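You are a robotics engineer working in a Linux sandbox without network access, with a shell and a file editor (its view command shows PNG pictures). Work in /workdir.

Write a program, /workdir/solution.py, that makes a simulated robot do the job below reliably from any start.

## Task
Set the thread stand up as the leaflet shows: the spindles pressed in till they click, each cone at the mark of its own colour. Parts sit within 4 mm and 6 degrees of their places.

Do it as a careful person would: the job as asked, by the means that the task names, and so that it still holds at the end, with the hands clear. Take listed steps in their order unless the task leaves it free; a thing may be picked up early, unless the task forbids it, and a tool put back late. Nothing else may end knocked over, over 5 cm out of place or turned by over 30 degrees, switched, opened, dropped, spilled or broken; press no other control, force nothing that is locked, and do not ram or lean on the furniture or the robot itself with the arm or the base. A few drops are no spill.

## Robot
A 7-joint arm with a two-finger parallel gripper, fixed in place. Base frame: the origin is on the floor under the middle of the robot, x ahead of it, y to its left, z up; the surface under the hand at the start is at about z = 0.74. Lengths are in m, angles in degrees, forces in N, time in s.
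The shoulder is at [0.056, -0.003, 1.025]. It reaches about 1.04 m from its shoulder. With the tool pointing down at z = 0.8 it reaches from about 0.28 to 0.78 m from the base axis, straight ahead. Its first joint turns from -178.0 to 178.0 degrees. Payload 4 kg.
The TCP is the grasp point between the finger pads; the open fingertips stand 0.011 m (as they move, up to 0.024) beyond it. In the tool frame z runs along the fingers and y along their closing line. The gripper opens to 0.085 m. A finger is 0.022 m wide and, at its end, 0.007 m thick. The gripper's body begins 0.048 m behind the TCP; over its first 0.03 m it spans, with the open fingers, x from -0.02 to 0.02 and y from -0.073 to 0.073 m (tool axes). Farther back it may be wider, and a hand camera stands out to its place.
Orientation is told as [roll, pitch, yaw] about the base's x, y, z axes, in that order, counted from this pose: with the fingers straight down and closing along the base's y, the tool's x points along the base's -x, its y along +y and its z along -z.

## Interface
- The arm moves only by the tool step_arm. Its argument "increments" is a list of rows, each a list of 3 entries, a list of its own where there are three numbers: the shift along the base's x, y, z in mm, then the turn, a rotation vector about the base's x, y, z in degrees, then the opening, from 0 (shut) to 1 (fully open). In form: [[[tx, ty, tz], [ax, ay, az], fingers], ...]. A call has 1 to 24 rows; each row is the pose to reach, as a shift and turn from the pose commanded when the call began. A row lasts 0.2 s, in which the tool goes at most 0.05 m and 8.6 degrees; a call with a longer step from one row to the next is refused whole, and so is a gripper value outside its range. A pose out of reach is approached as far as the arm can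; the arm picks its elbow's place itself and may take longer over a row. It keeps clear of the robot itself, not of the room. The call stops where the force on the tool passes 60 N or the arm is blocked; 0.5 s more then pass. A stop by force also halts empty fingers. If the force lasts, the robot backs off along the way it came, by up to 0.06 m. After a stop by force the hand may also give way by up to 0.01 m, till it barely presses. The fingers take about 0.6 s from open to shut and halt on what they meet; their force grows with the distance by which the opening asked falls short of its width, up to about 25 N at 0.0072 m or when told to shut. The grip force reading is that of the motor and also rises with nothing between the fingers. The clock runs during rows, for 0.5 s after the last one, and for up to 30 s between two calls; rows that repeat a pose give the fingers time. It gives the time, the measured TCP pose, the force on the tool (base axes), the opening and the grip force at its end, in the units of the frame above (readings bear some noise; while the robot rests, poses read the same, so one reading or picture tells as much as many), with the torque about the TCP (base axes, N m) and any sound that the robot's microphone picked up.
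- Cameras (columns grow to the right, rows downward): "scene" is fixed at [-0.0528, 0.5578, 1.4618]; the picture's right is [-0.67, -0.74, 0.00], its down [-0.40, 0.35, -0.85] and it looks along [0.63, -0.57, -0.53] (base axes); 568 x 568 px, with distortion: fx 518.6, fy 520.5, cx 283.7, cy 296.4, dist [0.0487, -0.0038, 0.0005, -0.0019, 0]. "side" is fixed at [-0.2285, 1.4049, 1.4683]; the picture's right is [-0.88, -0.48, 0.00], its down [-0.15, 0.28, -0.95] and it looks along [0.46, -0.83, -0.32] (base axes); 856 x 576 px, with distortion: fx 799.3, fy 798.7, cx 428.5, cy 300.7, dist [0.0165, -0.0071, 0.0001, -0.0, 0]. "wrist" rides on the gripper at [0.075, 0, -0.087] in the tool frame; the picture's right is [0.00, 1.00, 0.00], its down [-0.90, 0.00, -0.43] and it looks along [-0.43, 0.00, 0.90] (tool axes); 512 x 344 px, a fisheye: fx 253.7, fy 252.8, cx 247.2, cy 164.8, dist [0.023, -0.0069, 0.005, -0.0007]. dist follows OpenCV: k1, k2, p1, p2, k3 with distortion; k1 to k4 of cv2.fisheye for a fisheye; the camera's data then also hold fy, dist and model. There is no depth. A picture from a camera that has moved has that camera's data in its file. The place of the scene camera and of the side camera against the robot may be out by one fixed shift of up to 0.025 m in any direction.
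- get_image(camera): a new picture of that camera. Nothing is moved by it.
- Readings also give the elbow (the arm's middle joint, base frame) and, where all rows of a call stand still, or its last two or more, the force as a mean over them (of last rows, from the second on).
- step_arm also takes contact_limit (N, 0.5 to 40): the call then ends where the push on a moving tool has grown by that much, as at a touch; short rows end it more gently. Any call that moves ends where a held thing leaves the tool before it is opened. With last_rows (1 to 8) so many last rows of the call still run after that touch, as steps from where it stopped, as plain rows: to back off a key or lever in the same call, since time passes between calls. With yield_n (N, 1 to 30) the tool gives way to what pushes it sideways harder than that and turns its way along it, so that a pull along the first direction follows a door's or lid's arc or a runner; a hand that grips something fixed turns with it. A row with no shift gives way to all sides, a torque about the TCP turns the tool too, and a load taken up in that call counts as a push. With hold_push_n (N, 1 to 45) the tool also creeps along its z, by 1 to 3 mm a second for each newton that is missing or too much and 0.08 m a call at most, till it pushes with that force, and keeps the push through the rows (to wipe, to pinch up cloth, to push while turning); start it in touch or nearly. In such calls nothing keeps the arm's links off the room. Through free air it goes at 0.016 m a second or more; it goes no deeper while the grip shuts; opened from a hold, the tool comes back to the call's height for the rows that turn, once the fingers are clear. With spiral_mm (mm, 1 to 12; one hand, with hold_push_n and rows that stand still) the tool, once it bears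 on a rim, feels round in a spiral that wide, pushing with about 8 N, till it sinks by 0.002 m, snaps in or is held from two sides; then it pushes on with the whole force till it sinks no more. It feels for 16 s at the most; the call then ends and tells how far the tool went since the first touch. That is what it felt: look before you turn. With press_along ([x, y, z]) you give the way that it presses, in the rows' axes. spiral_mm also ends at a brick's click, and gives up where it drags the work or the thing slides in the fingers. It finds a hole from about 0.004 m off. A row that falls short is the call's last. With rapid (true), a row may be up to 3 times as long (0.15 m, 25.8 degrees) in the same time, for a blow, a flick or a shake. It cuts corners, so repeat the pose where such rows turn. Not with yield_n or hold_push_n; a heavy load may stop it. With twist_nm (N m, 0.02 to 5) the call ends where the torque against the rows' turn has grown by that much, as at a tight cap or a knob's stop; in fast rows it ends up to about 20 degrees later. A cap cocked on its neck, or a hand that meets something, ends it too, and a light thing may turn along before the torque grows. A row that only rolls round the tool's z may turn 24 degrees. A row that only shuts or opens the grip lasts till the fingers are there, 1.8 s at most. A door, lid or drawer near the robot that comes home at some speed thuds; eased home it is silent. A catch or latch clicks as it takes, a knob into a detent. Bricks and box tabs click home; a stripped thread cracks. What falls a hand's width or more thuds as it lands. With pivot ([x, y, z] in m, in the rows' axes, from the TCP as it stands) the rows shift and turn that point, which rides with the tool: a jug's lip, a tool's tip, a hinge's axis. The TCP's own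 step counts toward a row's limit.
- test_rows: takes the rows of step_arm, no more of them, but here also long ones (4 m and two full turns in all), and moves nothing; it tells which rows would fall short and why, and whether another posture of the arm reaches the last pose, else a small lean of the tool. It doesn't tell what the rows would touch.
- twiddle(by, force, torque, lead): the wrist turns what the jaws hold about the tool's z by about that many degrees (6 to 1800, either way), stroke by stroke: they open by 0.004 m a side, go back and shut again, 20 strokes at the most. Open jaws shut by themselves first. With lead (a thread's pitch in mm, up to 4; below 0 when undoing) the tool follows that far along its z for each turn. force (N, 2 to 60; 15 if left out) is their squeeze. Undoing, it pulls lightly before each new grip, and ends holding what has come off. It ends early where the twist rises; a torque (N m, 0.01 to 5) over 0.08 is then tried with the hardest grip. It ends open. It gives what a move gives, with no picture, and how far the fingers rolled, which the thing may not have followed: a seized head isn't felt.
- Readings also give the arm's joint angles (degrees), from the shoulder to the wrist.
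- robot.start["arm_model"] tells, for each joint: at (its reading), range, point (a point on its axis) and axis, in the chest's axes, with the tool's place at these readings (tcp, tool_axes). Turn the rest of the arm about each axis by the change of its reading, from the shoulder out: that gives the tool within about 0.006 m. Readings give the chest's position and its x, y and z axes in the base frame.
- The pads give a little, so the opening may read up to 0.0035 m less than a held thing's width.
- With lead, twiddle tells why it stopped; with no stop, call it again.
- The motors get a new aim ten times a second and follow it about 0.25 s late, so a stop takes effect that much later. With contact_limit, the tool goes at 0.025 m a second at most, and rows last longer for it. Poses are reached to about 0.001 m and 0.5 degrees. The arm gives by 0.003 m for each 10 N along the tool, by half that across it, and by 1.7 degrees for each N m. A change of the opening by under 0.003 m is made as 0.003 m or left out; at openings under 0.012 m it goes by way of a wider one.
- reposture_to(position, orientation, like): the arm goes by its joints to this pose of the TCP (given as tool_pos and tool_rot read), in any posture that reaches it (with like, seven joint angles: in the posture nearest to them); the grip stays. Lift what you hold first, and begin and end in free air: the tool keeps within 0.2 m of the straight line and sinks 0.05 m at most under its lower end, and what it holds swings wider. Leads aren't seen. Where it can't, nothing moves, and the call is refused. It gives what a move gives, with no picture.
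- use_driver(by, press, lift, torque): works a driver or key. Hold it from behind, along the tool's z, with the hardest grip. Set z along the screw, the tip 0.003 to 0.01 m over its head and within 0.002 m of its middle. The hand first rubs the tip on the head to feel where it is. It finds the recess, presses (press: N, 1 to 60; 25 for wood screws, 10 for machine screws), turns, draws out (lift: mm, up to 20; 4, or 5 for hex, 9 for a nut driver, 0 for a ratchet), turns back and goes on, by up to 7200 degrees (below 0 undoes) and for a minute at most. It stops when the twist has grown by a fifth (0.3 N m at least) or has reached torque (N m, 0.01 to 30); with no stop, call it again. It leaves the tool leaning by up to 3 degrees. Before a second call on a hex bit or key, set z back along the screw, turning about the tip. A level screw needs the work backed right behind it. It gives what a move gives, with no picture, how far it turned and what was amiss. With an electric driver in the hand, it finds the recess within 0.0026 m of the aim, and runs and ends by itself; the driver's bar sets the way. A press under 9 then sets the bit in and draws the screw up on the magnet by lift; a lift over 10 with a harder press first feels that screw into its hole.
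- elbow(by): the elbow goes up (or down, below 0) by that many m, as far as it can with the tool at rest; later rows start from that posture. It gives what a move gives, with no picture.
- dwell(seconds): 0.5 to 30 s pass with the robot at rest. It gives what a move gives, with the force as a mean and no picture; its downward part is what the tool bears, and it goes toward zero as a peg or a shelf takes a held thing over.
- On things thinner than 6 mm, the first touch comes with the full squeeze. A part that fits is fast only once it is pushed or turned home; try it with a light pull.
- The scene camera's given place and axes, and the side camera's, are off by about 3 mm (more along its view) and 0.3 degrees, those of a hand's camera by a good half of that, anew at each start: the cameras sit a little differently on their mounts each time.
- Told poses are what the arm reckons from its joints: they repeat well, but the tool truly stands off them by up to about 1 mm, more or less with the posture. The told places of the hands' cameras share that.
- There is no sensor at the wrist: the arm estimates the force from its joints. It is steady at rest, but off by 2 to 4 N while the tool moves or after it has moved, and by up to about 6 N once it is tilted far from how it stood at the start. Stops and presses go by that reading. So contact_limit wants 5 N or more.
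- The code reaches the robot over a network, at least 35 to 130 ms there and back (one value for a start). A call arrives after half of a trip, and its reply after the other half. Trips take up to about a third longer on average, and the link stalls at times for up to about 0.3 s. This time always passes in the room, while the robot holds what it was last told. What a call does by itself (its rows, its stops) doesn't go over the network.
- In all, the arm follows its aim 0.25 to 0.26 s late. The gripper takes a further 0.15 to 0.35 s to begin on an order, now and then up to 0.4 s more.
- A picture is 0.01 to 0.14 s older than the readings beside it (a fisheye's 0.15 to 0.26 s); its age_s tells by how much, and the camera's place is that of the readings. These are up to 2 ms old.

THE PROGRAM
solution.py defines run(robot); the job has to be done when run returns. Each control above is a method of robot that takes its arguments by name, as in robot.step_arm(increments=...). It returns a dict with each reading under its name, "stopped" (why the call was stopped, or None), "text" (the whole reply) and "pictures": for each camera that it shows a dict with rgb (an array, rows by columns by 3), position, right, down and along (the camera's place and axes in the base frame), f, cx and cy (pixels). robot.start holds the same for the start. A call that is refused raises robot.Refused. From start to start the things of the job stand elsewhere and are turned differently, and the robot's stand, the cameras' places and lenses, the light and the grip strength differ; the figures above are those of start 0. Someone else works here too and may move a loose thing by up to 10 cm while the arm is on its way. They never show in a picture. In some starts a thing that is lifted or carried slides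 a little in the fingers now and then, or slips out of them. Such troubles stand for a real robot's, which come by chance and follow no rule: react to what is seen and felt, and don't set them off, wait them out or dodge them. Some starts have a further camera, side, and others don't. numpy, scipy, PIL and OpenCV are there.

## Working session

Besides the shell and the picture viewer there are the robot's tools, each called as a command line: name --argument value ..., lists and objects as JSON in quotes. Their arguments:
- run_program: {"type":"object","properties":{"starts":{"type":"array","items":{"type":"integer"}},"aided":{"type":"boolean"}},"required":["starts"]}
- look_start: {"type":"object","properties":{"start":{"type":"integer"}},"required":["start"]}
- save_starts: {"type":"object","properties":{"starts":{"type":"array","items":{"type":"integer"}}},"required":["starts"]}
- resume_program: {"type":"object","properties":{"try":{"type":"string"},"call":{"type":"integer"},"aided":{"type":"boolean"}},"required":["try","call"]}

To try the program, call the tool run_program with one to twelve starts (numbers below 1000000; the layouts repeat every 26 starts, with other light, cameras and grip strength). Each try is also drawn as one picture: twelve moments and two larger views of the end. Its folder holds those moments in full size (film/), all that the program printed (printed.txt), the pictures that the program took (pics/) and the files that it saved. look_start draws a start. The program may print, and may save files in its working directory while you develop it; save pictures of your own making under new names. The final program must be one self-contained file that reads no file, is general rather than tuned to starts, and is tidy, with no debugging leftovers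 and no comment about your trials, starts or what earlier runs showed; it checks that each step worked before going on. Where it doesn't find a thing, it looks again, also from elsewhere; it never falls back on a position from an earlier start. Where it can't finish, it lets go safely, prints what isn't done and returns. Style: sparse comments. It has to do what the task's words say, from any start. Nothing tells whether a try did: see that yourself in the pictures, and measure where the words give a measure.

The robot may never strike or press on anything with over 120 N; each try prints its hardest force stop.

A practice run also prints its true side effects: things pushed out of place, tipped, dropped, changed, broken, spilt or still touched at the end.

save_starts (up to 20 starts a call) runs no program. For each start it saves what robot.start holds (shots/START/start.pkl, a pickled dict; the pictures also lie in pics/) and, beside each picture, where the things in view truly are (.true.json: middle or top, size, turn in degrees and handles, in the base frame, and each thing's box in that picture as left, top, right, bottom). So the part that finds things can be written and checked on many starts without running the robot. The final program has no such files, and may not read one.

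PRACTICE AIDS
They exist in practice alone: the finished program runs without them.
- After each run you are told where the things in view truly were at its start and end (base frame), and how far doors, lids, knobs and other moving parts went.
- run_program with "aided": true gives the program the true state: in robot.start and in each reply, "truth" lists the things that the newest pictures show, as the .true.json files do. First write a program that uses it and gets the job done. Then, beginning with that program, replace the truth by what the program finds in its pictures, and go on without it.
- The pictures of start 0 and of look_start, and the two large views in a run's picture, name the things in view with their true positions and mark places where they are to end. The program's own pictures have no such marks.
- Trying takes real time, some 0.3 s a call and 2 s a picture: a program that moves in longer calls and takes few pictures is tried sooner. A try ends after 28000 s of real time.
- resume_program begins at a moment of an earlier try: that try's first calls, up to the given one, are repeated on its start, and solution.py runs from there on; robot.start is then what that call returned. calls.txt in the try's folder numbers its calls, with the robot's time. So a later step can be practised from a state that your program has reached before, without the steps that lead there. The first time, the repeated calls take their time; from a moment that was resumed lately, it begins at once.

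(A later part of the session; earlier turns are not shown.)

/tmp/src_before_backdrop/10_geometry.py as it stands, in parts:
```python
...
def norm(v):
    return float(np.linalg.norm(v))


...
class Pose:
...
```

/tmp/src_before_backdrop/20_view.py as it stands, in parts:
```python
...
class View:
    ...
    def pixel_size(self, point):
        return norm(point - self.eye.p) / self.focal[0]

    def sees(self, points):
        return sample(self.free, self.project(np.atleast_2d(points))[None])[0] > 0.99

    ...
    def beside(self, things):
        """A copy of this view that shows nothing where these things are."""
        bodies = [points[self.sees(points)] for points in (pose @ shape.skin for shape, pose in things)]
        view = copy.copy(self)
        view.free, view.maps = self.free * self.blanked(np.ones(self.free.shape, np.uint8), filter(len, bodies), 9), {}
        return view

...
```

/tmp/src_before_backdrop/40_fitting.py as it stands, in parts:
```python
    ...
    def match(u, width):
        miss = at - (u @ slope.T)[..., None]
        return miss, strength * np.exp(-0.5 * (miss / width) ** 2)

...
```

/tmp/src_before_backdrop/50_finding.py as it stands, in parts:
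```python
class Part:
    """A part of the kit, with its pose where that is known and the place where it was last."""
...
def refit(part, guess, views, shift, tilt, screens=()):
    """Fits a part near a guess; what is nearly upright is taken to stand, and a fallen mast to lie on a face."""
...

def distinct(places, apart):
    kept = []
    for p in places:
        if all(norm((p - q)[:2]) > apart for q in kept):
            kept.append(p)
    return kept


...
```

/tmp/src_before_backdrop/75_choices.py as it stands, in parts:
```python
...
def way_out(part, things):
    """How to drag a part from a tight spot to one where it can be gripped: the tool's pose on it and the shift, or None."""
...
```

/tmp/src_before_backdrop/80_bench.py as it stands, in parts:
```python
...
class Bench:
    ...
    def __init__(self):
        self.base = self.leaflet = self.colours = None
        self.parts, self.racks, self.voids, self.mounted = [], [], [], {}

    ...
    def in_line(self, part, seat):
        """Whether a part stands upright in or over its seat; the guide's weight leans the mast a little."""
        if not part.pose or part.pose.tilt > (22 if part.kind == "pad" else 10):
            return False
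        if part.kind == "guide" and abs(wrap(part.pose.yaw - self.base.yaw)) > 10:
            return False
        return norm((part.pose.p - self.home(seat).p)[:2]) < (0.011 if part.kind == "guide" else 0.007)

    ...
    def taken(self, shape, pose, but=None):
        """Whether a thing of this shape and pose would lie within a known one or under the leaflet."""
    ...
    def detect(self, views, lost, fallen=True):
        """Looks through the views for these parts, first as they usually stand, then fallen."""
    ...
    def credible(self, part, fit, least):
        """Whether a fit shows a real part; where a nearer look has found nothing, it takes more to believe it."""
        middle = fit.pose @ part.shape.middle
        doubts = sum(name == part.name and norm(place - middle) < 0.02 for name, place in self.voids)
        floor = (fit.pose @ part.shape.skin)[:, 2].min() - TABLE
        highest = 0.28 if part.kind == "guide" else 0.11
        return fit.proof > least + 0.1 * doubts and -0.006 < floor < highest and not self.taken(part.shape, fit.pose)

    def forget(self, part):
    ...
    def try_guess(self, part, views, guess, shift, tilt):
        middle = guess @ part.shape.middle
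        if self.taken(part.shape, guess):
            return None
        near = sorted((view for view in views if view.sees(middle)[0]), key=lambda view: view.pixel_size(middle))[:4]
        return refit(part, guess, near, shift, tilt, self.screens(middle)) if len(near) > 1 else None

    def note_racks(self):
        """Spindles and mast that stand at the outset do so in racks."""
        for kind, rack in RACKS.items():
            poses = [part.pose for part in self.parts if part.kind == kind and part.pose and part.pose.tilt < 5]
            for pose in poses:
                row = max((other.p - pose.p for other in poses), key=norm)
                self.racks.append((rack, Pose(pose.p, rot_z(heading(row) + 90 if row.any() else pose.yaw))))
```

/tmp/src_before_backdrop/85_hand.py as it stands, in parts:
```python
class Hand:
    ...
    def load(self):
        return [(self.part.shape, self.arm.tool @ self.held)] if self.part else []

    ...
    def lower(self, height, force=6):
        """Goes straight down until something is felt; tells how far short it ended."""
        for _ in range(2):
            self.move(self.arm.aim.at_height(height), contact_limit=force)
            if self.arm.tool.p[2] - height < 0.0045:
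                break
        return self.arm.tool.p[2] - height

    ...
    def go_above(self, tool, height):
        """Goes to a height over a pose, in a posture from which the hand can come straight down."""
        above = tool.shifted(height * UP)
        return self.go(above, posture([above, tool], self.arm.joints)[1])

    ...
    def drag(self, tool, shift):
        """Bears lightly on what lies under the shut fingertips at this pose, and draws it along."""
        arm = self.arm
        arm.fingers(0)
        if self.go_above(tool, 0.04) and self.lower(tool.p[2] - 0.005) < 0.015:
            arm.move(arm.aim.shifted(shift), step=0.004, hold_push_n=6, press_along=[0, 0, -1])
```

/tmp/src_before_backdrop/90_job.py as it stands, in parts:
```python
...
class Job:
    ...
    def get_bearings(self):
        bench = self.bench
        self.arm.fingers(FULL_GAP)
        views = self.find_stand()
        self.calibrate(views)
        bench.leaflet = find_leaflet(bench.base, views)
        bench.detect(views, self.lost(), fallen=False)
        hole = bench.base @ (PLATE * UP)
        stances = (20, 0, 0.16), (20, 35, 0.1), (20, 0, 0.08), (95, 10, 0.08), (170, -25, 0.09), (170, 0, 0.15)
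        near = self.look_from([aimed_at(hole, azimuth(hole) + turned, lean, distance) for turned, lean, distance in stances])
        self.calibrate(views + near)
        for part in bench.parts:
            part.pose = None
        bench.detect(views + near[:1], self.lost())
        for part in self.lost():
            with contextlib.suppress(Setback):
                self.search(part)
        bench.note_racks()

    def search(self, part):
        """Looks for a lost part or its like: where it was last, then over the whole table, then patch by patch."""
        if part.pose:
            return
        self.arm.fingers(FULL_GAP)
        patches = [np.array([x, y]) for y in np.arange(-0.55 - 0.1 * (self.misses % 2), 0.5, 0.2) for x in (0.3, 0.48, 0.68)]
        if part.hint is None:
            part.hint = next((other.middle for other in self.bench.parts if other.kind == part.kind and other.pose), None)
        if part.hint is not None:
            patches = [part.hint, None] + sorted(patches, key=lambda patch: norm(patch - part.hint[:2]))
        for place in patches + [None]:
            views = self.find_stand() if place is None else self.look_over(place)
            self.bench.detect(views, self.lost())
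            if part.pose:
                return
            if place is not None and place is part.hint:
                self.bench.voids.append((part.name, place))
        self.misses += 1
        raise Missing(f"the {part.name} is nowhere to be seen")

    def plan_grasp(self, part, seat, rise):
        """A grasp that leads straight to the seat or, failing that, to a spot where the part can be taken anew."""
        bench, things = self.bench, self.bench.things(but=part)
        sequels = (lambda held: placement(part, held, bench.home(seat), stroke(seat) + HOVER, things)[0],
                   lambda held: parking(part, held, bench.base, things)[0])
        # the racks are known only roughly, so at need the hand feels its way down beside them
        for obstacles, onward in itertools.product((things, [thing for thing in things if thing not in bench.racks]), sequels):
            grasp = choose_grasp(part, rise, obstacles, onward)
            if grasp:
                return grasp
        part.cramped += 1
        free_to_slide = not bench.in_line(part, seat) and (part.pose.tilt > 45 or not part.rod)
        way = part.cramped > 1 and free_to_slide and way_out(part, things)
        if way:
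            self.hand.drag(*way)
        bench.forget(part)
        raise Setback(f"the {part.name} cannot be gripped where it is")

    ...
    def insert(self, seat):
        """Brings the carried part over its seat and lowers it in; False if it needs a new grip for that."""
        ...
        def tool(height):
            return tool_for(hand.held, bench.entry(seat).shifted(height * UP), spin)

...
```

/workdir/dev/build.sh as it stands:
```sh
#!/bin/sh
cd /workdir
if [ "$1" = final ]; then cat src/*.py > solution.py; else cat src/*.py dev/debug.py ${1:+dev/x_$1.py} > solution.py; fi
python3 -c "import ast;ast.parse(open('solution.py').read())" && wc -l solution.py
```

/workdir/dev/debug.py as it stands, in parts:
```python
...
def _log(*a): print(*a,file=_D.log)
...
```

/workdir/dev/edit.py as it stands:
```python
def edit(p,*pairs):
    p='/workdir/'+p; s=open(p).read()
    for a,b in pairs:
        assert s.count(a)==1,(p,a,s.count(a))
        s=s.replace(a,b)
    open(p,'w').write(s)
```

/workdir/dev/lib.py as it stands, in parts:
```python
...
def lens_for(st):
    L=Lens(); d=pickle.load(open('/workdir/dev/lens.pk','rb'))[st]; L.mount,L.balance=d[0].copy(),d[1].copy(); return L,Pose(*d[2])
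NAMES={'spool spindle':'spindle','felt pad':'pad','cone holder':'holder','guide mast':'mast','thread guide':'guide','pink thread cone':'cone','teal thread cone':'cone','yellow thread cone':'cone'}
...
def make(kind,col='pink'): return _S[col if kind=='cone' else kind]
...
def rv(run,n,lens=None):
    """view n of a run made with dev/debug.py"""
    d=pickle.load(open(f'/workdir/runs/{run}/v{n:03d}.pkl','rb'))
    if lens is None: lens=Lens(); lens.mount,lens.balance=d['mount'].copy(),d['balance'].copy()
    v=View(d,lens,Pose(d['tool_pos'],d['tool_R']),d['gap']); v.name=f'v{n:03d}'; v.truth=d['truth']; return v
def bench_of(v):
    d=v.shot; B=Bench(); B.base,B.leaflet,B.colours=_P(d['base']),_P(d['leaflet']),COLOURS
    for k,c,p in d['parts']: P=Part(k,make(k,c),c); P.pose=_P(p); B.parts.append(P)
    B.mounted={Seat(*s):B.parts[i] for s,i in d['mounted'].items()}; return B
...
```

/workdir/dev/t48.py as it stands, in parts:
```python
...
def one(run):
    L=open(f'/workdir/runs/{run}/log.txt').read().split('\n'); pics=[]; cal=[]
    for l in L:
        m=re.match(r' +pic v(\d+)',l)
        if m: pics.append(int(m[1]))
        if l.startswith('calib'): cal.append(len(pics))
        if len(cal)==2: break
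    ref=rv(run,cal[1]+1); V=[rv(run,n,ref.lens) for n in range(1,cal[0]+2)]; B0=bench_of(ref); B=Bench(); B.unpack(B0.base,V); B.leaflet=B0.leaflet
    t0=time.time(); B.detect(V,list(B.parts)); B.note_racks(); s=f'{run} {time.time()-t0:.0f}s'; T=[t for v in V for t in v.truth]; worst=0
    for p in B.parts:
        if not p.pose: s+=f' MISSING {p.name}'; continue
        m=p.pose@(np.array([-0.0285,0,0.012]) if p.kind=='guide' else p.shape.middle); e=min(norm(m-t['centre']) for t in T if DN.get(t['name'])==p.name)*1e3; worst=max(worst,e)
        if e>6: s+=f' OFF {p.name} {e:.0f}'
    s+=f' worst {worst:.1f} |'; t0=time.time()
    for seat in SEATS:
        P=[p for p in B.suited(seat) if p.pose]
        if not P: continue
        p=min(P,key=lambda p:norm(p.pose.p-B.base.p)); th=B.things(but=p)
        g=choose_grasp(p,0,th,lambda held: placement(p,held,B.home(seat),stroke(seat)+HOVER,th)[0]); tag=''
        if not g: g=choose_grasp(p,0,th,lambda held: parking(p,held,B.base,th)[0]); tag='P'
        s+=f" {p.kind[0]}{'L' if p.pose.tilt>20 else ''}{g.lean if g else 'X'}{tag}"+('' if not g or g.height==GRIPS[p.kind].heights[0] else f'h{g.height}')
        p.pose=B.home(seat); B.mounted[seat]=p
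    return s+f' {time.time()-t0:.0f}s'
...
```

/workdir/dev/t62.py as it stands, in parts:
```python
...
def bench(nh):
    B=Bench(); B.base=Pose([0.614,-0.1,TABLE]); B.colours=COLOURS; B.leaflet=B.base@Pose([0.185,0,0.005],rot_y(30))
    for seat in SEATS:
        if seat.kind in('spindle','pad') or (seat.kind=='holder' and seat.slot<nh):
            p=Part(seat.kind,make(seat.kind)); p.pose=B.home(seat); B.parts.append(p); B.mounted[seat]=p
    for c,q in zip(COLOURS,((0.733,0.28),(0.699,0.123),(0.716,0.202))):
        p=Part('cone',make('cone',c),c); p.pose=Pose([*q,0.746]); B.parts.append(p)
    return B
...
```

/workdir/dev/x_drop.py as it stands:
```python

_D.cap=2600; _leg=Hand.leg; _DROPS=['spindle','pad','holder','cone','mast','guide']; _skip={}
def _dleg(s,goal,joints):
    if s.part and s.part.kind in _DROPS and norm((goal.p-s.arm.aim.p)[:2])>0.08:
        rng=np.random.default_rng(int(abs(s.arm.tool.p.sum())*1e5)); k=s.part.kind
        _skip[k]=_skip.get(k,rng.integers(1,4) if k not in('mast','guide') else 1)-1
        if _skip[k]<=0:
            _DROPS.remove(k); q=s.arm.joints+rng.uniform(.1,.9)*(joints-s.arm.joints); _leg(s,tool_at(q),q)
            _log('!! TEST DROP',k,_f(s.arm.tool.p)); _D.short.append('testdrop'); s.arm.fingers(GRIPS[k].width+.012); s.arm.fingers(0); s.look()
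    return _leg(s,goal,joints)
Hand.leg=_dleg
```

```bash
cd /workdir && cat > /tmp/e1.py <<'E'
import sys; sys.path.insert(0,'/workdir/dev')
from edit import edit
edit('src/85_hand.py',("if self.go_above(tool, 0.04) and self.lower(tool.p[2] - 0.005) < 0.015:","if self.go_above(tool, 0.04) and 0.0025 < self.lower(tool.p[2] - 0.006) < 0.015:"))
edit('src/90_job.py',("""        free_to_slide = not bench.in_line(part, seat) and (part.pose.tilt > 45 or not part.rod)
        way = part.cramped > 1 and free_to_slide and way_out(part, things)
""","""        way = part.cramped > 1 and not part.rod and not bench.in_line(part, seat) and way_out(part, things)
"""))
E
python3 /tmp/e1.py
cat > dev/t65.py <<'E'
exec(open('/workdir/dev/lib.py').read())
from multiprocessing import Pool
@functools.lru_cache
def backdrop(run):
    import re
    pics=[];cal=[];first=None
    for l in open(f'/workdir/runs/{run}/log.txt'):
        m=re.match(r' +pic v(\d+)',l)
        if m: pics.append(int(m[1]))
        if l.startswith('calib'): cal.append(len(pics))
        if len(cal)==2: break
    ref=rv(run,cal[1]+1); V=[rv(run,n,ref.lens) for n in range(1,cal[0]+2)]; B=bench_of(ref)
    known=[(p.shape,p.pose) for p in B.parts if p.pose]
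    return [v.beside(known) for v in V],B
def one(r):
    (run,kind,ns),out,_=r
    try: BD,B=backdrop(run)
    except Exception as e: return f'{run} {e}'
    p=Part(kind,make(kind)); rows=[]; kept=[]
    for o in sorted(out,key=lambda o:-o[2]):
        th,err,proof,tilt,m,pp,R,bv=o
        if proof<0.2 or any(norm(m-k)<0.02 for k in kept): continue
        kept.append(m); pose=Pose(pp,R)
        near=sorted((v for v in BD if v.sees(m)[0]),key=lambda v:v.pixel_size(m))[:4]
        near2=sorted(BD,key=lambda v:v.pixel_size(m))[:4]
        f=refit(p,pose,near2,0.003,1.5)
        rows.append(f"{'TRUE' if err<.012 else 'f'} {proof:.2f}/{tilt:.0f}->{f.proof:.2f}({f.support:.2f},{f.lengths.sum():.0f})")
        if len(kept)>=4: break
    return f'{run} {kind} {ns[0]} {len(ns)} | '+' | '.join(rows) if rows else None
if __name__=='__main__':
    R=pickle.load(open('/tmp/r1.pk','rb'))+pickle.load(open('/tmp/r2.pk','rb'))
    with Pool(2) as P:
        for s in P.imap(one,R,4):
            if s: print(s,flush=True)
E
timeout 560 python3 dev/t65.py
```

```text
016_start11 spindle 19 3 | TRUE 0.60/89->0.02(0.02,538) | f 0.26/67->0.35(0.33,262)
016_start11 mast 171 3 | f 0.79/90->0.45(0.40,610) | TRUE 0.45/0->0.02(0.04,1105) | f 0.32/86->0.36(0.37,889) | f 0.24/1->0.02(0.02,1071)
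016_start11 mast 188 3 | f 0.68/90->0.47(0.41,605) | f 0.43/89->0.33(0.29,1247) | f 0.42/90->0.35(0.31,1368) | f 0.40/91->0.18(0.21,1099)
016_start16 spindle 30 3 | TRUE 0.40/87->0.00(0.00,305)
016_start16 mast 163 3 | f 0.70/90->0.35(0.28,1405) | f 0.63/91->0.29(0.30,605) | TRUE 0.52/0->0.05(0.05,1138) | f 0.23/1->0.04(0.04,1002)
016_start19 spindle 24 3 | TRUE 0.26/90->0.01(0.01,469)
016_start21 spindle 24 3 | TRUE 0.41/0->0.00(0.00,0)
016_start21 mast 167 3 | f 0.56/91->0.13(0.12,1087) | TRUE 0.52/0->0.09(0.09,1101) | f 0.21/0->0.06(0.06,885)
018_start24 spindle 18 3 | TRUE 0.42/90->0.01(0.00,426) | f 0.27/73->0.26(0.25,301)
026_start203 spindle 18 6 | f 0.26/67->0.26(0.26,162) | f 0.25/0->0.00(0.00,0) | f 0.24/0->0.11(0.15,233) | f 0.22/0->0.11(0.15,240)
026_start203 spindle 26 3 | f 0.21/0->0.20(0.19,223)
026_start203 spindle 34 6 | f 0.24/0->0.11(0.15,238) | f 0.24/0->0.11(0.14,216) | f 0.21/0->0.03(0.03,96)
026_start203 spindle 45 6 | f 0.22/0->0.10(0.15,237) | f 0.22/0->0.11(0.13,218) | f 0.22/0->0.01(0.02,28)
026_start203 spindle 66 3 | f 0.34/70->0.10(0.09,153)
026_start203 spindle 69 3 | f 0.49/69->0.30(0.29,150)
015_start13 spindle 18 3 | TRUE 0.32/0->0.02(0.02,400) | f 0.21/68->0.05(0.06,153) | f 0.21/93->0.03(0.03,128)
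015_start13 mast 191 3 | TRUE 0.71/97->0.01(0.01,1109) | f 0.68/90->0.25(0.26,519) | f 0.68/90->0.21(0.26,383) | f 0.66/91->0.16(0.14,1072)
015_start19 spindle 13 3 | TRUE 0.36/0->0.16(0.19,79)
015_start19 spindle 27 3 | TRUE 0.30/90->0.01(0.01,469)
015_start19 spindle 46 3 | TRUE 0.30/91->0.01(0.01,466)
015_start19 spindle 56 3 | TRUE 0.45/90->0.00(0.00,412) | f 0.38/61->0.00(0.00,317)
015_start19 spindle 61 3 | TRUE 0.57/88->0.00(0.00,415) | f 0.49/60->0.00(0.00,319)
015_start19 spindle 66 3 | TRUE 0.52/90->0.00(0.00,414)
015_start19 spindle 71 3 | TRUE 0.57/90->0.00(0.00,408) | f 0.49/62->0.00(0.00,321)
015_start19 spindle 76 3 | TRUE 0.60/93->0.00(0.00,396) | f 0.25/68->0.13(0.11,127) | f 0.22/64->0.05(0.05,263)
015_start19 spindle 81 3 | TRUE 0.58/89->0.00(0.00,413) | f 0.30/71->0.25(0.23,180)
015_start19 spindle 86 3 | TRUE 0.45/90->0.00(0.00,412) | f 0.38/59->0.00(0.00,321) | f 0.21/100->0.01(0.01,103)
015_start19 spindle 94 6 | TRUE 0.40/89->0.00(0.00,419)
013_start1 mast 18 3 | TRUE 0.75/80->0.02(0.03,704) | f 0.57/84->0.02(0.02,657)
```

```bash
cd /workdir && cat > /tmp/e2.py <<'E'
import sys; sys.path.insert(0,'/workdir/dev')
from edit import edit
edit('src/80_bench.py',
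("        self.parts, self.racks, self.voids, self.mounted = [], [], [], {}","        self.parts, self.racks, self.voids, self.backdrop, self.mounted = [], [], [], [], {}"),
("""        return fit.proof > least + 0.1 * doubts and -0.006 < floor < highest and not self.taken(part.shape, fit.pose)
""","""        if fit.proof < least + 0.1 * doubts or not -0.006 < floor < highest or self.taken(part.shape, fit.pose):
            return False
        # a tray's rim looks like a fallen rod, but it did so at the outset too
        before = nearest(self.backdrop, middle) if part.rod and fit.pose.tilt > 45 else []
        return not before or fit.proof > 4 * refit(part, fit.pose, before, 0.003, 1.5).proof
"""),
("""        near = sorted((view for view in views if view.sees(middle)[0]), key=lambda view: view.pixel_size(middle))[:4]
""","""        near = nearest([view for view in views if view.sees(middle)[0]], middle)
"""),
("""    def note_racks(self):
        \"\"\"Spindles and mast that stand at the outset do so in racks.\"\"\"
""","""    def note_outset(self, views):
        \"\"\"Keeps how the table looks without the parts; spindles and mast that stand at the outset do so in racks.\"\"\"
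        if all(part.pose for part in self.parts):
            self.backdrop = [view.beside([(part.shape, part.pose) for part in self.parts]) for view in views]
"""))
edit('src/50_finding.py',("""def distinct(places, apart):""","""def nearest(views, point):
    return sorted(views, key=lambda view: view.pixel_size(point))[:4]


def distinct(places, apart):"""))
edit('src/90_job.py',("        bench.note_racks()","        bench.note_outset(views + near[:1])"),
("""        self.misses += 1
""","""        self.misses, self.bench.backdrop = self.misses + 1, []
"""))
E
python3 /tmp/e2.py && grep -n "nearest" src/*.py && sed -i 's/B.note_racks()/B.note_outset(V)/' dev/t48.py
```

```text
src/30_shapes.py:67:        nearest = ((self.middle - points) * ways).sum(1)
src/30_shapes.py:68:        near = np.linalg.norm(points + ways * nearest[:, None] - self.middle, axis=1) < self.size
src/30_shapes.py:69:        steps = np.maximum(nearest[near] - self.size, 0)[:, None] + np.geomspace(0.001, min(2 * self.size, 0.2), 24)
src/50_finding.py:51:def nearest(views, point):
src/80_bench.py:140:        before = nearest(self.backdrop, middle) if part.rod and fit.pose.tilt > 45 else []
src/80_bench.py:163:        near = nearest([view for view in views if view.sees(middle)[0]], middle)
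src/90_job.py:289:        """First what is in its seat or has fallen on the stand, then what gave least trouble, the nearest part to the farthest seat."""
```

```bash
cd /workdir && sed -i '67,69s/nearest/abreast/g' src/30_shapes.py && cat > dev/t66.py <<'E'
exec(open('/workdir/dev/t65.py').read().split("def one")[0])
DN={'spool spindle':'spindle','guide mast':'mast'}
def one(r):
    (run,kind,ns),out,_=r
    if not any(o[2]>0.2 for o in out): return None
    BD,_=backdrop(run); V=[rv(run,n) for n in ns]; T=[t for v in V for t in v.truth if DN.get(t['name'])==kind]; s=f'{run} {kind} {ns[0]}'
    for bd in ([],BD):
        B=bench_of(V[0]); B.backdrop=bd; L=[p for p in B.parts if not p.pose and p.kind==kind]
        if kind=='mast':  # force the thorough pass too
            pass
        t0=time.time(); B.detect(V,L[:1]); p=L[0]
        s+=' | '+('none' if not p.pose else f"err {min([norm(p.middle-t['centre']) for t in T]+[1])*1e3:.0f} tilt {p.pose.tilt:.0f}")+f' {time.time()-t0:.0f}s'
    return s
if __name__=='__main__':
    R=pickle.load(open('/tmp/r1.pk','rb'))+pickle.load(open('/tmp/r2.pk','rb'))
    with Pool(2) as P:
        for s in P.imap(one,R,2):
            if s: print(s,flush=True)
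E
timeout 560 python3 dev/t66.py
```

```text
016_start11 spindle 19 | err 4 tilt 89 41s | err 4 tilt 89 41s
016_start11 mast 171 | err 1 tilt 0 8s | err 1 tilt 0 8s
016_start11 mast 188 | err 30 tilt 4 7s | err 30 tilt 4 8s
016_start16 spindle 30 | err 1 tilt 87 32s | err 1 tilt 87 32s
016_start16 mast 163 | err 2 tilt 0 10s | err 2 tilt 0 9s
016_start19 spindle 24 | err 1 tilt 90 42s | err 1 tilt 90 41s
016_start21 spindle 24 | err 2 tilt 0 15s | err 2 tilt 0 16s
016_start21 mast 167 | err 2 tilt 0 9s | err 2 tilt 0 8s
018_start24 spindle 18 | err 0 tilt 90 38s | err 0 tilt 90 43s
026_start203 spindle 18 | err 224 tilt 0 25s | err 224 tilt 0 24s
026_start203 spindle 26 | err 216 tilt 0 9s | err 216 tilt 0 9s
026_start203 spindle 34 | err 281 tilt 0 22s | err 281 tilt 0 21s
026_start203 spindle 45 | err 282 tilt 0 19s | err 282 tilt 0 16s
026_start203 spindle 66 | err 172 tilt 70 6s | none 6s
026_start203 spindle 69 | err 170 tilt 69 18s | none 26s
015_start13 spindle 18 | err 2 tilt 0 14s | err 2 tilt 0 13s
015_start13 mast 191 | err 10 tilt 97 13s | err 10 tilt 97 12s
015_start19 spindle 13 | err 2 tilt 0 8s | err 2 tilt 0 6s
015_start19 spindle 27 | err 2 tilt 90 56s | err 2 tilt 90 60s
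015_start19 spindle 46 | err 2 tilt 91 39s | err 2 tilt 91 43s
015_start19 spindle 56 | err 2 tilt 90 51s | err 2 tilt 90 47s
015_start19 spindle 61 | err 1 tilt 88 31s | err 1 tilt 88 34s
```

```bash
cd /workdir && cp dev/x_drop.py dev/x_drag.py && cat >> dev/x_drag.py <<'E'
_pg=Job.plan_grasp; _cg=choose_grasp; _forced={}
def _dpg(s,part,seat,rise):
    global choose_grasp
    if part.kind=='holder' and part.pose.tilt>45 and _forced.setdefault('holder',0)<2:
        _forced['holder']+=1; _log('!! TEST CRAMPED')
        choose_grasp=lambda p,*a:None if p is part else _cg(p,*a)
    try: return _pg(s,part,seat,rise)
    finally: choose_grasp=_cg
Job.plan_grasp=_dpg
E
dev/build.sh drag && timeout 500 python3 dev/t48.py '018_start2[23]' '018_start[25]'
```

```text
1879 solution.py
018_start2 60s worst 4.2 | s15 s15 s15 p25 p25 p25 h15 h15 h15 c15 c15 c15 m25 g15 61s
018_start22 60s worst 2.9 | s15 s15 s15 p25 p25 p25 h20 h20 h15 c15 c15 c15 m25 g15 59s
018_start23 64s worst 3.7 | s15 s15 s15 p25 p25 p25 h15 h15 h15 c15 c15 c15 m30 g15 65s
018_start5 65s worst 5.3 | s15 s15 s15 p25 p25 p25 h15 h15 h15 c15 c15 c15 m25 g15 58s
```

run_program --starts '[262,265,268,269,274,277,280,281]' --aided true

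```text
start 262: the program ran to its end; ended at 989 s after 631 calls; force stops 0; side effects: none; picture: runs/027_start262/film.png
truly, at the start (base frame, m): guide mast middle [0.646, -0.39, 0.871], turned -81.0 degrees; thread guide middle [0.568, -0.463, 0.758], turned -81.0 degrees; felt pad middle [0.547, 0.319, 0.758], turned -102.0 degrees; cone holder middle [0.594, 0.433, 0.762], turned -147.0 degrees; teal thread cone middle [0.716, 0.202, 0.8], turned -102.0 degrees; felt pad middle [0.53, 0.241, 0.758], turned -102.0 degrees; cone holder middle [0.531, 0.439, 0.762], turned 170.0 degrees; pink thread cone middle [0.699, 0.123, 0.8], turned -102.0 degrees; felt pad middle [0.514, 0.163, 0.758], turned -102.0 degrees; cone holder middle [0.562, 0.165, 0.768], turned -98.0 degrees; yellow thread cone middle [0.764, 0.265, 0.8], turned 116.0 degrees; spool spindle middle [0.486, -0.406, 0.793], turned -81.0 degrees; spool spindle middle [0.497, -0.475, 0.793], turned -81.0 degrees; spool spindle middle [0.509, -0.544, 0.793], turned -81.0 degrees; thread stand base middle [0.628, -0.1, 0.763], turned -90.0 degrees
truly, at the end (base frame, m): guide mast middle [0.671, -0.1, 0.885], turned -90.0 degrees; thread guide middle [0.64, -0.1, 1.003], turned -90.0 degrees; felt pad middle [0.613, 0.0, 0.763], turned -145.0 degrees; cone holder middle [0.614, -0.001, 0.788], turned -69.0 degrees; teal thread cone middle [0.614, -0.002, 0.82], turned -132.0 degrees; felt pad middle [0.614, -0.1, 0.763], turned -163.0 degrees; cone holder middle [0.615, -0.101, 0.788], turned 111.0 degrees; pink thread cone middle [0.614, -0.101, 0.82], turned -119.0 degrees; felt pad middle [0.614, -0.201, 0.763], turned -52.0 degrees; cone holder middle [0.615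, -0.2, 0.788], turned -139.0 degrees; yellow thread cone middle [0.614, -0.201, 0.82], turned 66.0 degrees; spool spindle middle [0.614, 0.0, 0.793], turned -41.0 degrees; spool spindle middle [0.614, -0.1, 0.793], turned -51.0 degrees; spool spindle middle [0.614, -0.2, 0.793], turned -54.0 degrees; thread stand base middle [0.628, -0.1, 0.763], turned -90.0 degrees
Trying again: the spindle slipped from the fingers.
Trying again: the pad slipped from the fingers.
Trying again: the pad slipped from the fingers.
Trying again: the holder slipped from the fingers.
Trying again: the holder cannot be gripped where it is.
Trying again: the holder cannot be gripped where it is.
Trying again: the pink cone slipped from the fingers.
Trying again: the mast slipped from the fingers.
Trying again: the guide slipped from the fingers.
The thread stand is set up.
t 988.9 pics 199 cpu 215 {'press': 1, 'testdrop': 6, 'search': 9, 'drag': 1}

start 265: the program ran to its end; ended at 1342 s after 769 calls; force stops 0; side effects: none; picture: runs/027_start265/film.png
truly, at the start (base frame, m): guide mast middle [0.677, -0.403, 0.871], turned -89.0 degrees; thread guide middle [0.59, -0.464, 0.758], turned -89.0 degrees; felt pad middle [0.547, 0.319, 0.758], turned -102.0 degrees; cone holder middle [0.637, 0.324, 0.768], turned -111.0 degrees; teal thread cone middle [0.61, 0.171, 0.8], turned 160.0 degrees; felt pad middle [0.53, 0.241, 0.758], turned -102.0 degrees; cone holder middle [0.608, 0.411, 0.762], turned -87.0 degrees; pink thread cone middle [0.705, 0.115, 0.8], turned -141.0 degrees; felt pad middle [0.514, 0.163, 0.758], turned -102.0 degrees; cone holder middle [0.502, 0.086, 0.762], turned 26.0 degrees; yellow thread cone middle [0.77, 0.26, 0.8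], turned 34.0 degrees; spool spindle middle [0.517, -0.395, 0.793], turned -89.0 degrees; spool spindle middle [0.518, -0.465, 0.793], turned -89.0 degrees; spool spindle middle [0.519, -0.535, 0.793], turned -89.0 degrees; thread stand base middle [0.628, -0.1, 0.763], turned -90.0 degrees; cone tray middle [0.633, 0.219, 0.752], turned -102.0 degrees
truly, at the end (base frame, m): guide mast middle [0.672, -0.1, 0.885], turned -90.0 degrees; thread guide middle [0.64, -0.1, 1.003], turned -90.0 degrees; felt pad middle [0.614, 0.0, 0.763], turned -153.0 degrees; cone holder middle [0.615, -0.2, 0.788], turned -151.0 degrees; teal thread cone middle [0.616, -0.001, 0.82], turned 115.0 degrees; felt pad middle [0.614, -0.1, 0.763], turned -164.0 degrees; cone holder middle [0.615, -0.1, 0.788], turned -136.0 degrees; pink thread cone middle [0.615, -0.1, 0.82], turned -161.0 degrees; felt pad middle [0.614, -0.201, 0.763], turned -152.0 degrees; cone holder middle [0.615, 0.0, 0.788], turned 61.0 degrees; yellow thread cone middle [0.615, -0.201, 0.82], turned 3.0 degrees; spool spindle middle [0.614, 0.0, 0.793], turned -40.0 degrees; spool spindle middle [0.614, -0.1, 0.793], turned -60.0 degrees; spool spindle middle [0.614, -0.2, 0.793], turned 35.0 degrees; thread stand base middle [0.628, -0.1, 0.763], turned -90.0 degrees
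Trying again: the spindle slipped from the fingers.
Trying again: the spindle is not where it was seen.
Trying again: the fingers missed the spindle.
Trying again: the pad slipped from the fingers.
Trying again: the holder slipped from the fingers.
Trying again: the holder cannot be gripped where it is.
Trying again: the holder cannot be gripped where it is.
Trying again: the holder is not where it was seen.
Trying again: the teal cone slipped from the fingers.
Trying again: the mast slipped from the fingers.
Trying again: the guide is not where it was seen.
Trying again: the guide slipped from the fingers.
The thread stand is set up.
t 1341.4 pics 233 cpu 328 {'press': 1, 'testdrop': 6, 'search': 11, 'park': 2, 'drag': 1}

start 268: the program ran to its end; ended at 1071 s after 663 calls; force stops 0; side effects: none; picture: runs/027_start268/film.png
truly, at the start (base frame, m): guide mast middle [0.645, -0.431, 0.871], turned -79.0 degrees; thread guide middle [0.57, -0.507, 0.758], turned -79.0 degrees; felt pad middle [0.528, 0.25, 0.758], turned -90.0 degrees; cone holder middle [0.632, 0.224, 0.768], turned -23.0 degrees; teal thread cone middle [0.718, 0.17, 0.8], turned -90.0 degrees; felt pad middle [0.528, 0.17, 0.758], turned -90.0 degrees; cone holder middle [0.642, 0.341, 0.762], turned 45.0 degrees; pink thread cone middle [0.718, 0.09, 0.8], turned -90.0 degrees; felt pad middle [0.528, 0.091, 0.758], turned -88.0 degrees; cone holder middle [0.538, 0.057, 0.773], turned 11.0 degrees; yellow thread cone middle [0.718, 0.25, 0.8], turned -90.0 degrees; spool spindle middle [0.486, -0.452, 0.793], turned -79.0 degrees; spool spindle middle [0.5, -0.52, 0.793], turned -79.0 degrees; spool spindle middle [0.513, -0.589, 0.793], turned -79.0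 degrees; thread stand base middle [0.628, -0.15, 0.763], turned -90.0 degrees
truly, at the end (base frame, m): guide mast middle [0.671, -0.15, 0.885], turned -90.0 degrees; thread guide middle [0.64, -0.15, 1.003], turned -90.0 degrees; felt pad middle [0.614, -0.15, 0.763], turned -170.0 degrees; cone holder middle [0.614, -0.25, 0.788], turned -73.0 degrees; teal thread cone middle [0.614, -0.051, 0.82], turned -90.0 degrees; felt pad middle [0.614, -0.25, 0.763], turned -147.0 degrees; cone holder middle [0.614, -0.15, 0.788], turned -5.0 degrees; pink thread cone middle [0.614, -0.15, 0.82], turned -110.0 degrees; felt pad middle [0.614, -0.05, 0.763], turned -70.0 degrees; cone holder middle [0.614, -0.05, 0.788], turned -75.0 degrees; yellow thread cone middle [0.613, -0.25, 0.82], turned -81.0 degrees; spool spindle middle [0.614, -0.25, 0.793], turned -149.0 degrees; spool spindle middle [0.614, -0.05, 0.793], turned -39.0 degrees; spool spindle middle [0.614, -0.15, 0.793], turned -40.0 degrees; thread stand base middle [0.628, -0.15, 0.763], turned -90.0 degrees
Trying again: the spindle at the teal mark does not sit right.
Trying again: the spindle cannot be gripped where it is.
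Trying again: the spindle cannot be gripped where it is.
Trying again: the pad slipped from the fingers.
Trying again: the holder slipped from the fingers.
Trying again: the holder slipped from the fingers.
Trying again: the yellow cone slipped from the fingers.
Trying again: the mast slipped from the fingers.
Trying again: the guide slipped from the fingers.
The thread stand is set up.
t 1071.2 pics 210 cpu 272 {'testdrop': 6, 'spiral': 1, 'search': 9, 'press': 1, 'park': 1}

start 269: the program ran to its end; ended at 1641 s after 520 calls; force stops 0; side effects: none; picture: runs/027_start269/film.png
truly, at the start (base frame, m): guide mast middle [0.705, -0.38, 0.871], turned -91.0 degrees; thread guide middle [0.615, -0.438, 0.758], turned -91.0 degrees; felt pad middle [0.597, 0.32, 0.758], turned -102.0 degrees; cone holder middle [0.657, 0.371, 0.762], turned 78.0 degrees; teal thread cone middle [0.766, 0.202, 0.8], turned -102.0 degrees; felt pad middle [0.581, 0.241, 0.758], turned -102.0 degrees; cone holder middle [0.643, 0.247, 0.768], turned 81.0 degrees; pink thread cone middle [0.749, 0.123, 0.8], turned -102.0 degrees; felt pad middle [0.565, 0.163, 0.758], turned -102.0 degrees; cone holder middle [0.536, -0.005, 0.762], turned 153.0 degrees; yellow thread cone middle [0.764, 0.274, 0.769], turned 55.0 degrees; spool spindle middle [0.545, -0.367, 0.793], turned -91.0 degrees; spool spindle middle [0.544, -0.437, 0.793], turned -91.0 degrees; spool spindle middle [0.542, -0.507, 0.793], turned -91.0 degrees; cone tray middle [0.683, 0.219, 0.752], turned -102.0 degrees
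truly, at the end (base frame, m): guide mast middle [0.705, -0.381, 0.871], turned -91.0 degrees; thread guide middle [0.613, -0.441, 0.758], turned -99.0 degrees; felt pad middle [0.597, 0.32, 0.758], turned -102.0 degrees; cone holder middle [0.657, 0.371, 0.762], turned 78.0 degrees; teal thread cone middle [0.766, 0.202, 0.8], turned -102.0 degrees; felt pad middle [0.581, 0.241, 0.758], turned -102.0 degrees; cone holder middle [0.643, 0.247, 0.768], turned 81.0 degrees; pink thread cone middle [0.749, 0.123, 0.8], turned -102.0 degrees; felt pad middle [0.565, 0.163, 0.758], turned -102.0 degrees; cone holder middle [0.536, -0.005, 0.762], turned 153.0 degrees; yellow thread cone middle [0.764, 0.274, 0.769], turned 55.0 degrees; spool spindle middle [0.664, 0.0, 0.793], turned -60.0 degrees; spool spindle middle [0.587, -0.448, 0.757], turned -39.0 degrees; spool spindle middle [0.664, -0.1, 0.793], turned -54.0 degrees
Trying again: the spindle slipped from the fingers.
Trying again: the fingers missed the spindle.
Trying again: the spindle is not where it was seen.
Trying again: the spindle is not where it was seen.
Trying again: the spindle cannot be gripped where it is.
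Trying again: the spindle is not where it was seen.
Trying again: the spindle is not where it was seen.
Trying again: the spindle is not where it was seen.
Giving up: the spindle is nowhere to be seen.
Not done: spindle at the yellow mark, pad at the yellow mark, pad at the pink mark, pad at the teal mark, holder at the yellow mark, holder at the pink mark, holder at the teal mark, cone at the yellow mark, cone at the pink mark, cone at the teal mark, mast, guide.
t 1641.1 pics 200 cpu 1276 {'search': 8, 'spiral': 2, 'testdrop': 1}

start 274: the program ran to its end; ended at 1165 s after 702 calls; force stops 0; side effects: none; picture: runs/027_start274/film.png
truly, at the start (base frame, m): guide mast middle [0.675, -0.28, 0.871], turned -82.0 degrees; thread guide middle [0.596, -0.352, 0.758], turned -82.0 degrees; felt pad middle [0.547, 0.419, 0.758], turned -101.0 degrees; cone holder middle [0.63, 0.501, 0.762], turned 28.0 degrees; teal thread cone middle [0.716, 0.302, 0.8], turned -102.0 degrees; felt pad middle [0.53, 0.341, 0.758], turned -102.0 degrees; cone holder middle [0.643, 0.339, 0.768], turned 32.0 degrees; pink thread cone middle [0.753, 0.104, 0.762], turned -33.0 degrees; felt pad middle [0.514, 0.263, 0.758], turned -102.0 degrees; cone holder middle [0.504, 0.063, 0.762], turned -75.0 degrees; yellow thread cone middle [0.733, 0.38, 0.8], turned -102.0 degrees; spool spindle middle [0.515, -0.293, 0.793], turned -82.0 degrees; spool spindle middle [0.525, -0.362, 0.793], turned -82.0 degrees; spool spindle middle [0.536, -0.432, 0.793], turned -82.0 degrees
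truly, at the end (base frame, m): guide mast middle [0.671, 0.0, 0.885], turned 0.0 degrees; thread guide middle [0.64, 0.0, 1.003], turned -90.0 degrees; felt pad middle [0.614, 0.1, 0.763], turned -150.0 degrees; cone holder middle [0.615, 0.0, 0.788], turned -20.0 degrees; teal thread cone middle [0.613, 0.099, 0.82], turned -112.0 degrees; felt pad middle [0.614, 0.0, 0.763], turned -144.0 degrees; cone holder middle [0.614, 0.099, 0.788], turned 20.0 degrees; pink thread cone middle [0.613, -0.001, 0.82], turned -165.0 degrees; felt pad middle [0.614, -0.1, 0.763], turned -154.0 degrees; cone holder middle [0.615, -0.1, 0.788], turned -115.0 degrees; yellow thread cone middle [0.614, -0.1, 0.82], turned -142.0 degrees; spool spindle middle [0.614, -0.1, 0.793], turned 18.0 degrees; spool spindle middle [0.614, 0.1, 0.793], turned -42.0 degrees; spool spindle middle [0.614, 0.0, 0.793], turned -41.0 degrees; thread stand base middle [0.628, 0.0, 0.763], turned -90.0 degrees
Trying again: the spindle at the teal mark does not sit right.
Trying again: the pad slipped from the fingers.
Trying again: the pad slipped from the fingers.
Trying again: the holder slipped from the fingers.
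Trying again: the holder cannot be gripped where it is.
Trying again: the holder is not where it was seen.
Trying again: the holder cannot be gripped where it is.
Trying again: the pink cone slipped from the fingers.
Trying again: the mast slipped from the fingers.
Trying again: the guide slipped from the fingers.
The thread stand is set up.
t 1165.3 pics 214 cpu 264 {'testdrop': 6, 'spiral': 3, 'search': 10, 'drag': 1, 'park': 1}

start 277: the program ran to its end; ended at 1113 s after 700 calls; force stops 0; side effects: none; picture: runs/027_start277/film.png
truly, at the start (base frame, m): guide mast middle [0.659, -0.372, 0.871], turned -86.0 degrees; thread guide middle [0.575, -0.437, 0.758], turned -86.0 degrees; felt pad middle [0.547, 0.319, 0.758], turned -102.0 degrees; cone holder middle [0.66, 0.256, 0.768], turned -88.0 degrees; teal thread cone middle [0.688, 0.173, 0.8], turned 175.0 degrees; felt pad middle [0.53, 0.241, 0.758], turned -102.0 degrees; cone holder middle [0.701, 0.353, 0.762], turned 141.0 degrees; pink thread cone middle [0.745, 0.153, 0.769], turned -32.0 degrees; felt pad middle [0.514, 0.163, 0.758], turned -102.0 degrees; cone holder middle [0.481, 0.086, 0.762], turned 108.0 degrees; yellow thread cone middle [0.733, 0.28, 0.8], turned -102.0 degrees; spool spindle middle [0.499, -0.372, 0.793], turned -86.0 degrees; spool spindle middle [0.503, -0.442, 0.793], turned -86.0 degrees; spool spindle middle [0.507, -0.511, 0.793], turned -86.0 degrees; cone tray middle [0.633, 0.219, 0.752], turned -102.0 degrees; pink napkin middle [0.355, 0.631, 0.76], its own corners [[0.352, 0.619, 0.74], [0.341, 0.578, 0.741], [0.415, 0.574, 0.741], [0.378, 0.706, 0.741]], 20% lying open
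truly, at the end (base frame, m): guide mast middle [0.671, -0.1, 0.885], turned -90.0 degrees; thread guide middle [0.64, -0.1, 1.003], turned -90.0 degrees; felt pad middle [0.615, -0.101, 0.763], turned -152.0 degrees; cone holder middle [0.614, 0.0, 0.788], turned -105.0 degrees; teal thread cone middle [0.614, 0.001, 0.82], turned 165.0 degrees; felt pad middle [0.614, -0.2, 0.763], turned -152.0 degrees; cone holder middle [0.614, -0.099, 0.788], turned 160.0 degrees; pink thread cone middle [0.614, -0.101, 0.82], turned -14.0 degrees; felt pad middle [0.614, -0.001, 0.763], turned 36.0 degrees; cone holder middle [0.614, -0.2, 0.788], turned 48.0 degrees; yellow thread cone middle [0.614, -0.2, 0.82], turned -152.0 degrees; spool spindle middle [0.614, -0.2, 0.793], turned -62.0 degrees; spool spindle middle [0.614, 0.0, 0.793], turned -46.0 degrees; spool spindle middle [0.614, -0.1, 0.793], turned -56.0 degrees; thread stand base middle [0.628, -0.1, 0.763], turned -90.0 degrees
Trying again: the spindle slipped from the fingers.
Trying again: the pad slipped from the fingers.
Trying again: the pad slipped from the fingers.
Trying again: the holder slipped from the fingers.
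Trying again: the holder cannot be gripped where it is.
Trying again: the holder cannot be gripped where it is.
Trying again: the pink cone cannot be gripped where it is.
Trying again: the pink cone slipped from the fingers.
Trying again: the mast slipped from the fingers.
Trying again: the guide slipped from the fingers.
The thread stand is set up.
t 1112.7 pics 209 cpu 260 {'testdrop': 6, 'search': 10, 'press': 1, 'drag': 1, 'park': 2}

start 280: the program ran to its end; ended at 1185 s after 714 calls; force stops 0; side effects: none; picture: runs/027_start280/film.png
truly, at the start (base frame, m): guide mast middle [0.679, -0.358, 0.871], turned -79.0 degrees; thread guide middle [0.604, -0.434, 0.758], turned -79.0 degrees; felt pad middle [0.547, 0.32, 0.758], turned -102.0 degrees; cone holder middle [0.676, 0.289, 0.768], turned 88.0 degrees; teal thread cone middle [0.716, 0.202, 0.8], turned -102.0 degrees; felt pad middle [0.53, 0.241, 0.758], turned -102.0 degrees; cone holder middle [0.601, 0.239, 0.768], turned 111.0 degrees; pink thread cone middle [0.751, 0.003, 0.763], turned 168.0 degrees; felt pad middle [0.514, 0.163, 0.758], turned -102.0 degrees; cone holder middle [0.515, 0.027, 0.762], turned 105.0 degrees; yellow thread cone middle [0.753, 0.268, 0.8], turned 18.0 degrees; spool spindle middle [0.52, -0.38, 0.793], turned -79.0 degrees; spool spindle middle [0.534, -0.448, 0.793], turned -79.0 degrees; spool spindle middle [0.547, -0.517, 0.793], turned -79.0 degrees; thread stand base middle [0.628, -0.1, 0.763], turned -90.0 degrees
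truly, at the end (base frame, m): guide mast middle [0.671, -0.1, 0.885], turned -90.0 degrees; thread guide middle [0.64, -0.1, 1.003], turned -90.0 degrees; felt pad middle [0.614, 0.0, 0.763], turned 172.0 degrees; cone holder middle [0.613, 0.0, 0.788], turned 107.0 degrees; teal thread cone middle [0.615, 0.0, 0.82], turned -121.0 degrees; felt pad middle [0.614, -0.1, 0.763], turned -146.0 degrees; cone holder middle [0.614, -0.1, 0.788], turned 58.0 degrees; pink thread cone middle [0.612, -0.1, 0.82], turned -17.0 degrees; felt pad middle [0.614, -0.2, 0.763], turned -149.0 degrees; cone holder middle [0.614, -0.2, 0.788], turned 67.0 degrees; yellow thread cone middle [0.614, -0.2, 0.82], turned -32.0 degrees; spool spindle middle [0.614, 0.0, 0.793], turned -49.0 degrees; spool spindle middle [0.614, -0.1, 0.793], turned -49.0 degrees; spool spindle middle [0.614, -0.2, 0.793], turned -52.0 degrees; thread stand base middle [0.628, -0.1, 0.763], turned -90.0 degrees
Trying again: the spindle slipped from the fingers.
Trying again: the pad slipped from the fingers.
Trying again: the pad slipped from the fingers.
Trying again: the holder slipped from the fingers.
Trying again: the pink cone slipped from the fingers.
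Trying again: the pink cone cannot be gripped where it is.
Trying again: the pink cone cannot be gripped where it is.
Trying again: the pink cone cannot be gripped where it is.
Trying again: the pink cone cannot be gripped where it is.
Trying again: the way down to the pink cone is blocked.
Trying again: the mast is not where it was seen.
Trying again: the mast slipped from the fingers.
Trying again: the guide slipped from the fingers.
The thread stand is set up.
t 1185.1 pics 208 cpu 285 {'spiral': 1, 'press': 2, 'testdrop': 6, 'search': 12, 'park': 1, 'drag': 3}

start 281: the program ran to its end; ended at 1146 s after 705 calls; force stops 0; side effects: none; picture: runs/027_start281/film.png
truly, at the start (base frame, m): guide mast middle [0.665, -0.365, 0.871], turned -77.0 degrees; thread guide middle [0.592, -0.443, 0.758], turned -77.0 degrees; felt pad middle [0.547, 0.32, 0.758], turned -102.0 degrees; cone holder middle [0.626, 0.437, 0.762], turned -55.0 degrees; teal thread cone middle [0.716, 0.202, 0.8], turned -102.0 degrees; felt pad middle [0.53, 0.241, 0.758], turned -102.0 degrees; cone holder middle [0.635, 0.324, 0.768], turned 32.0 degrees; pink thread cone middle [0.699, 0.124, 0.8], turned -102.0 degrees; felt pad middle [0.514, 0.163, 0.758], turned -102.0 degrees; cone holder middle [0.563, 0.136, 0.768], turned -85.0 degrees; yellow thread cone middle [0.733, 0.28, 0.8], turned -102.0 degrees; spool spindle middle [0.506, -0.391, 0.793], turned -77.0 degrees; spool spindle middle [0.522, -0.459, 0.793], turned -77.0 degrees; spool spindle middle [0.537, -0.527, 0.793], turned -77.0 degrees; thread stand base middle [0.628, -0.1, 0.763], turned -90.0 degrees; cone tray middle [0.633, 0.22, 0.752], turned -102.0 degrees
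truly, at the end (base frame, m): guide mast middle [0.671, -0.1, 0.885], turned -90.0 degrees; thread guide middle [0.64, -0.1, 1.003], turned -90.0 degrees; felt pad middle [0.614, -0.2, 0.763], turned -152.0 degrees; cone holder middle [0.614, 0.0, 0.788], turned -106.0 degrees; teal thread cone middle [0.614, -0.001, 0.82], turned -102.0 degrees; felt pad middle [0.615, -0.1, 0.763], turned -52.0 degrees; cone holder middle [0.614, -0.1, 0.788], turned -7.0 degrees; pink thread cone middle [0.614, -0.1, 0.82], turned -132.0 degrees; felt pad middle [0.614, 0.0, 0.763], turned 39.0 degrees; cone holder middle [0.614, -0.2, 0.788], turned -115.0 degrees; yellow thread cone middle [0.615, -0.201, 0.82], turned -163.0 degrees; spool spindle middle [0.614, 0.0, 0.793], turned -27.0 degrees; spool spindle middle [0.614, -0.1, 0.793], turned -47.0 degrees; spool spindle middle [0.614, -0.2, 0.793], turned 100.0 degrees; thread stand base middle [0.628, -0.1, 0.763], turned -90.0 degrees
Trying again: the spindle slipped from the fingers.
Trying again: the fingers missed the spindle.
Trying again: the pad slipped from the fingers.
Trying again: the pad slipped from the fingers.
Trying again: the holder slipped from the fingers.
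Trying again: the holder cannot be gripped where it is.
Trying again: the holder cannot be gripped where it is.
Trying again: the yellow cone slipped from the fingers.
Trying again: the mast slipped from the fingers.
Trying again: the guide slipped from the fingers.
The thread stand is set up.
t 1145.8 pics 215 cpu 266 {'spiral': 1, 'testdrop': 6, 'search': 9, 'park': 2, 'drag': 1}
```

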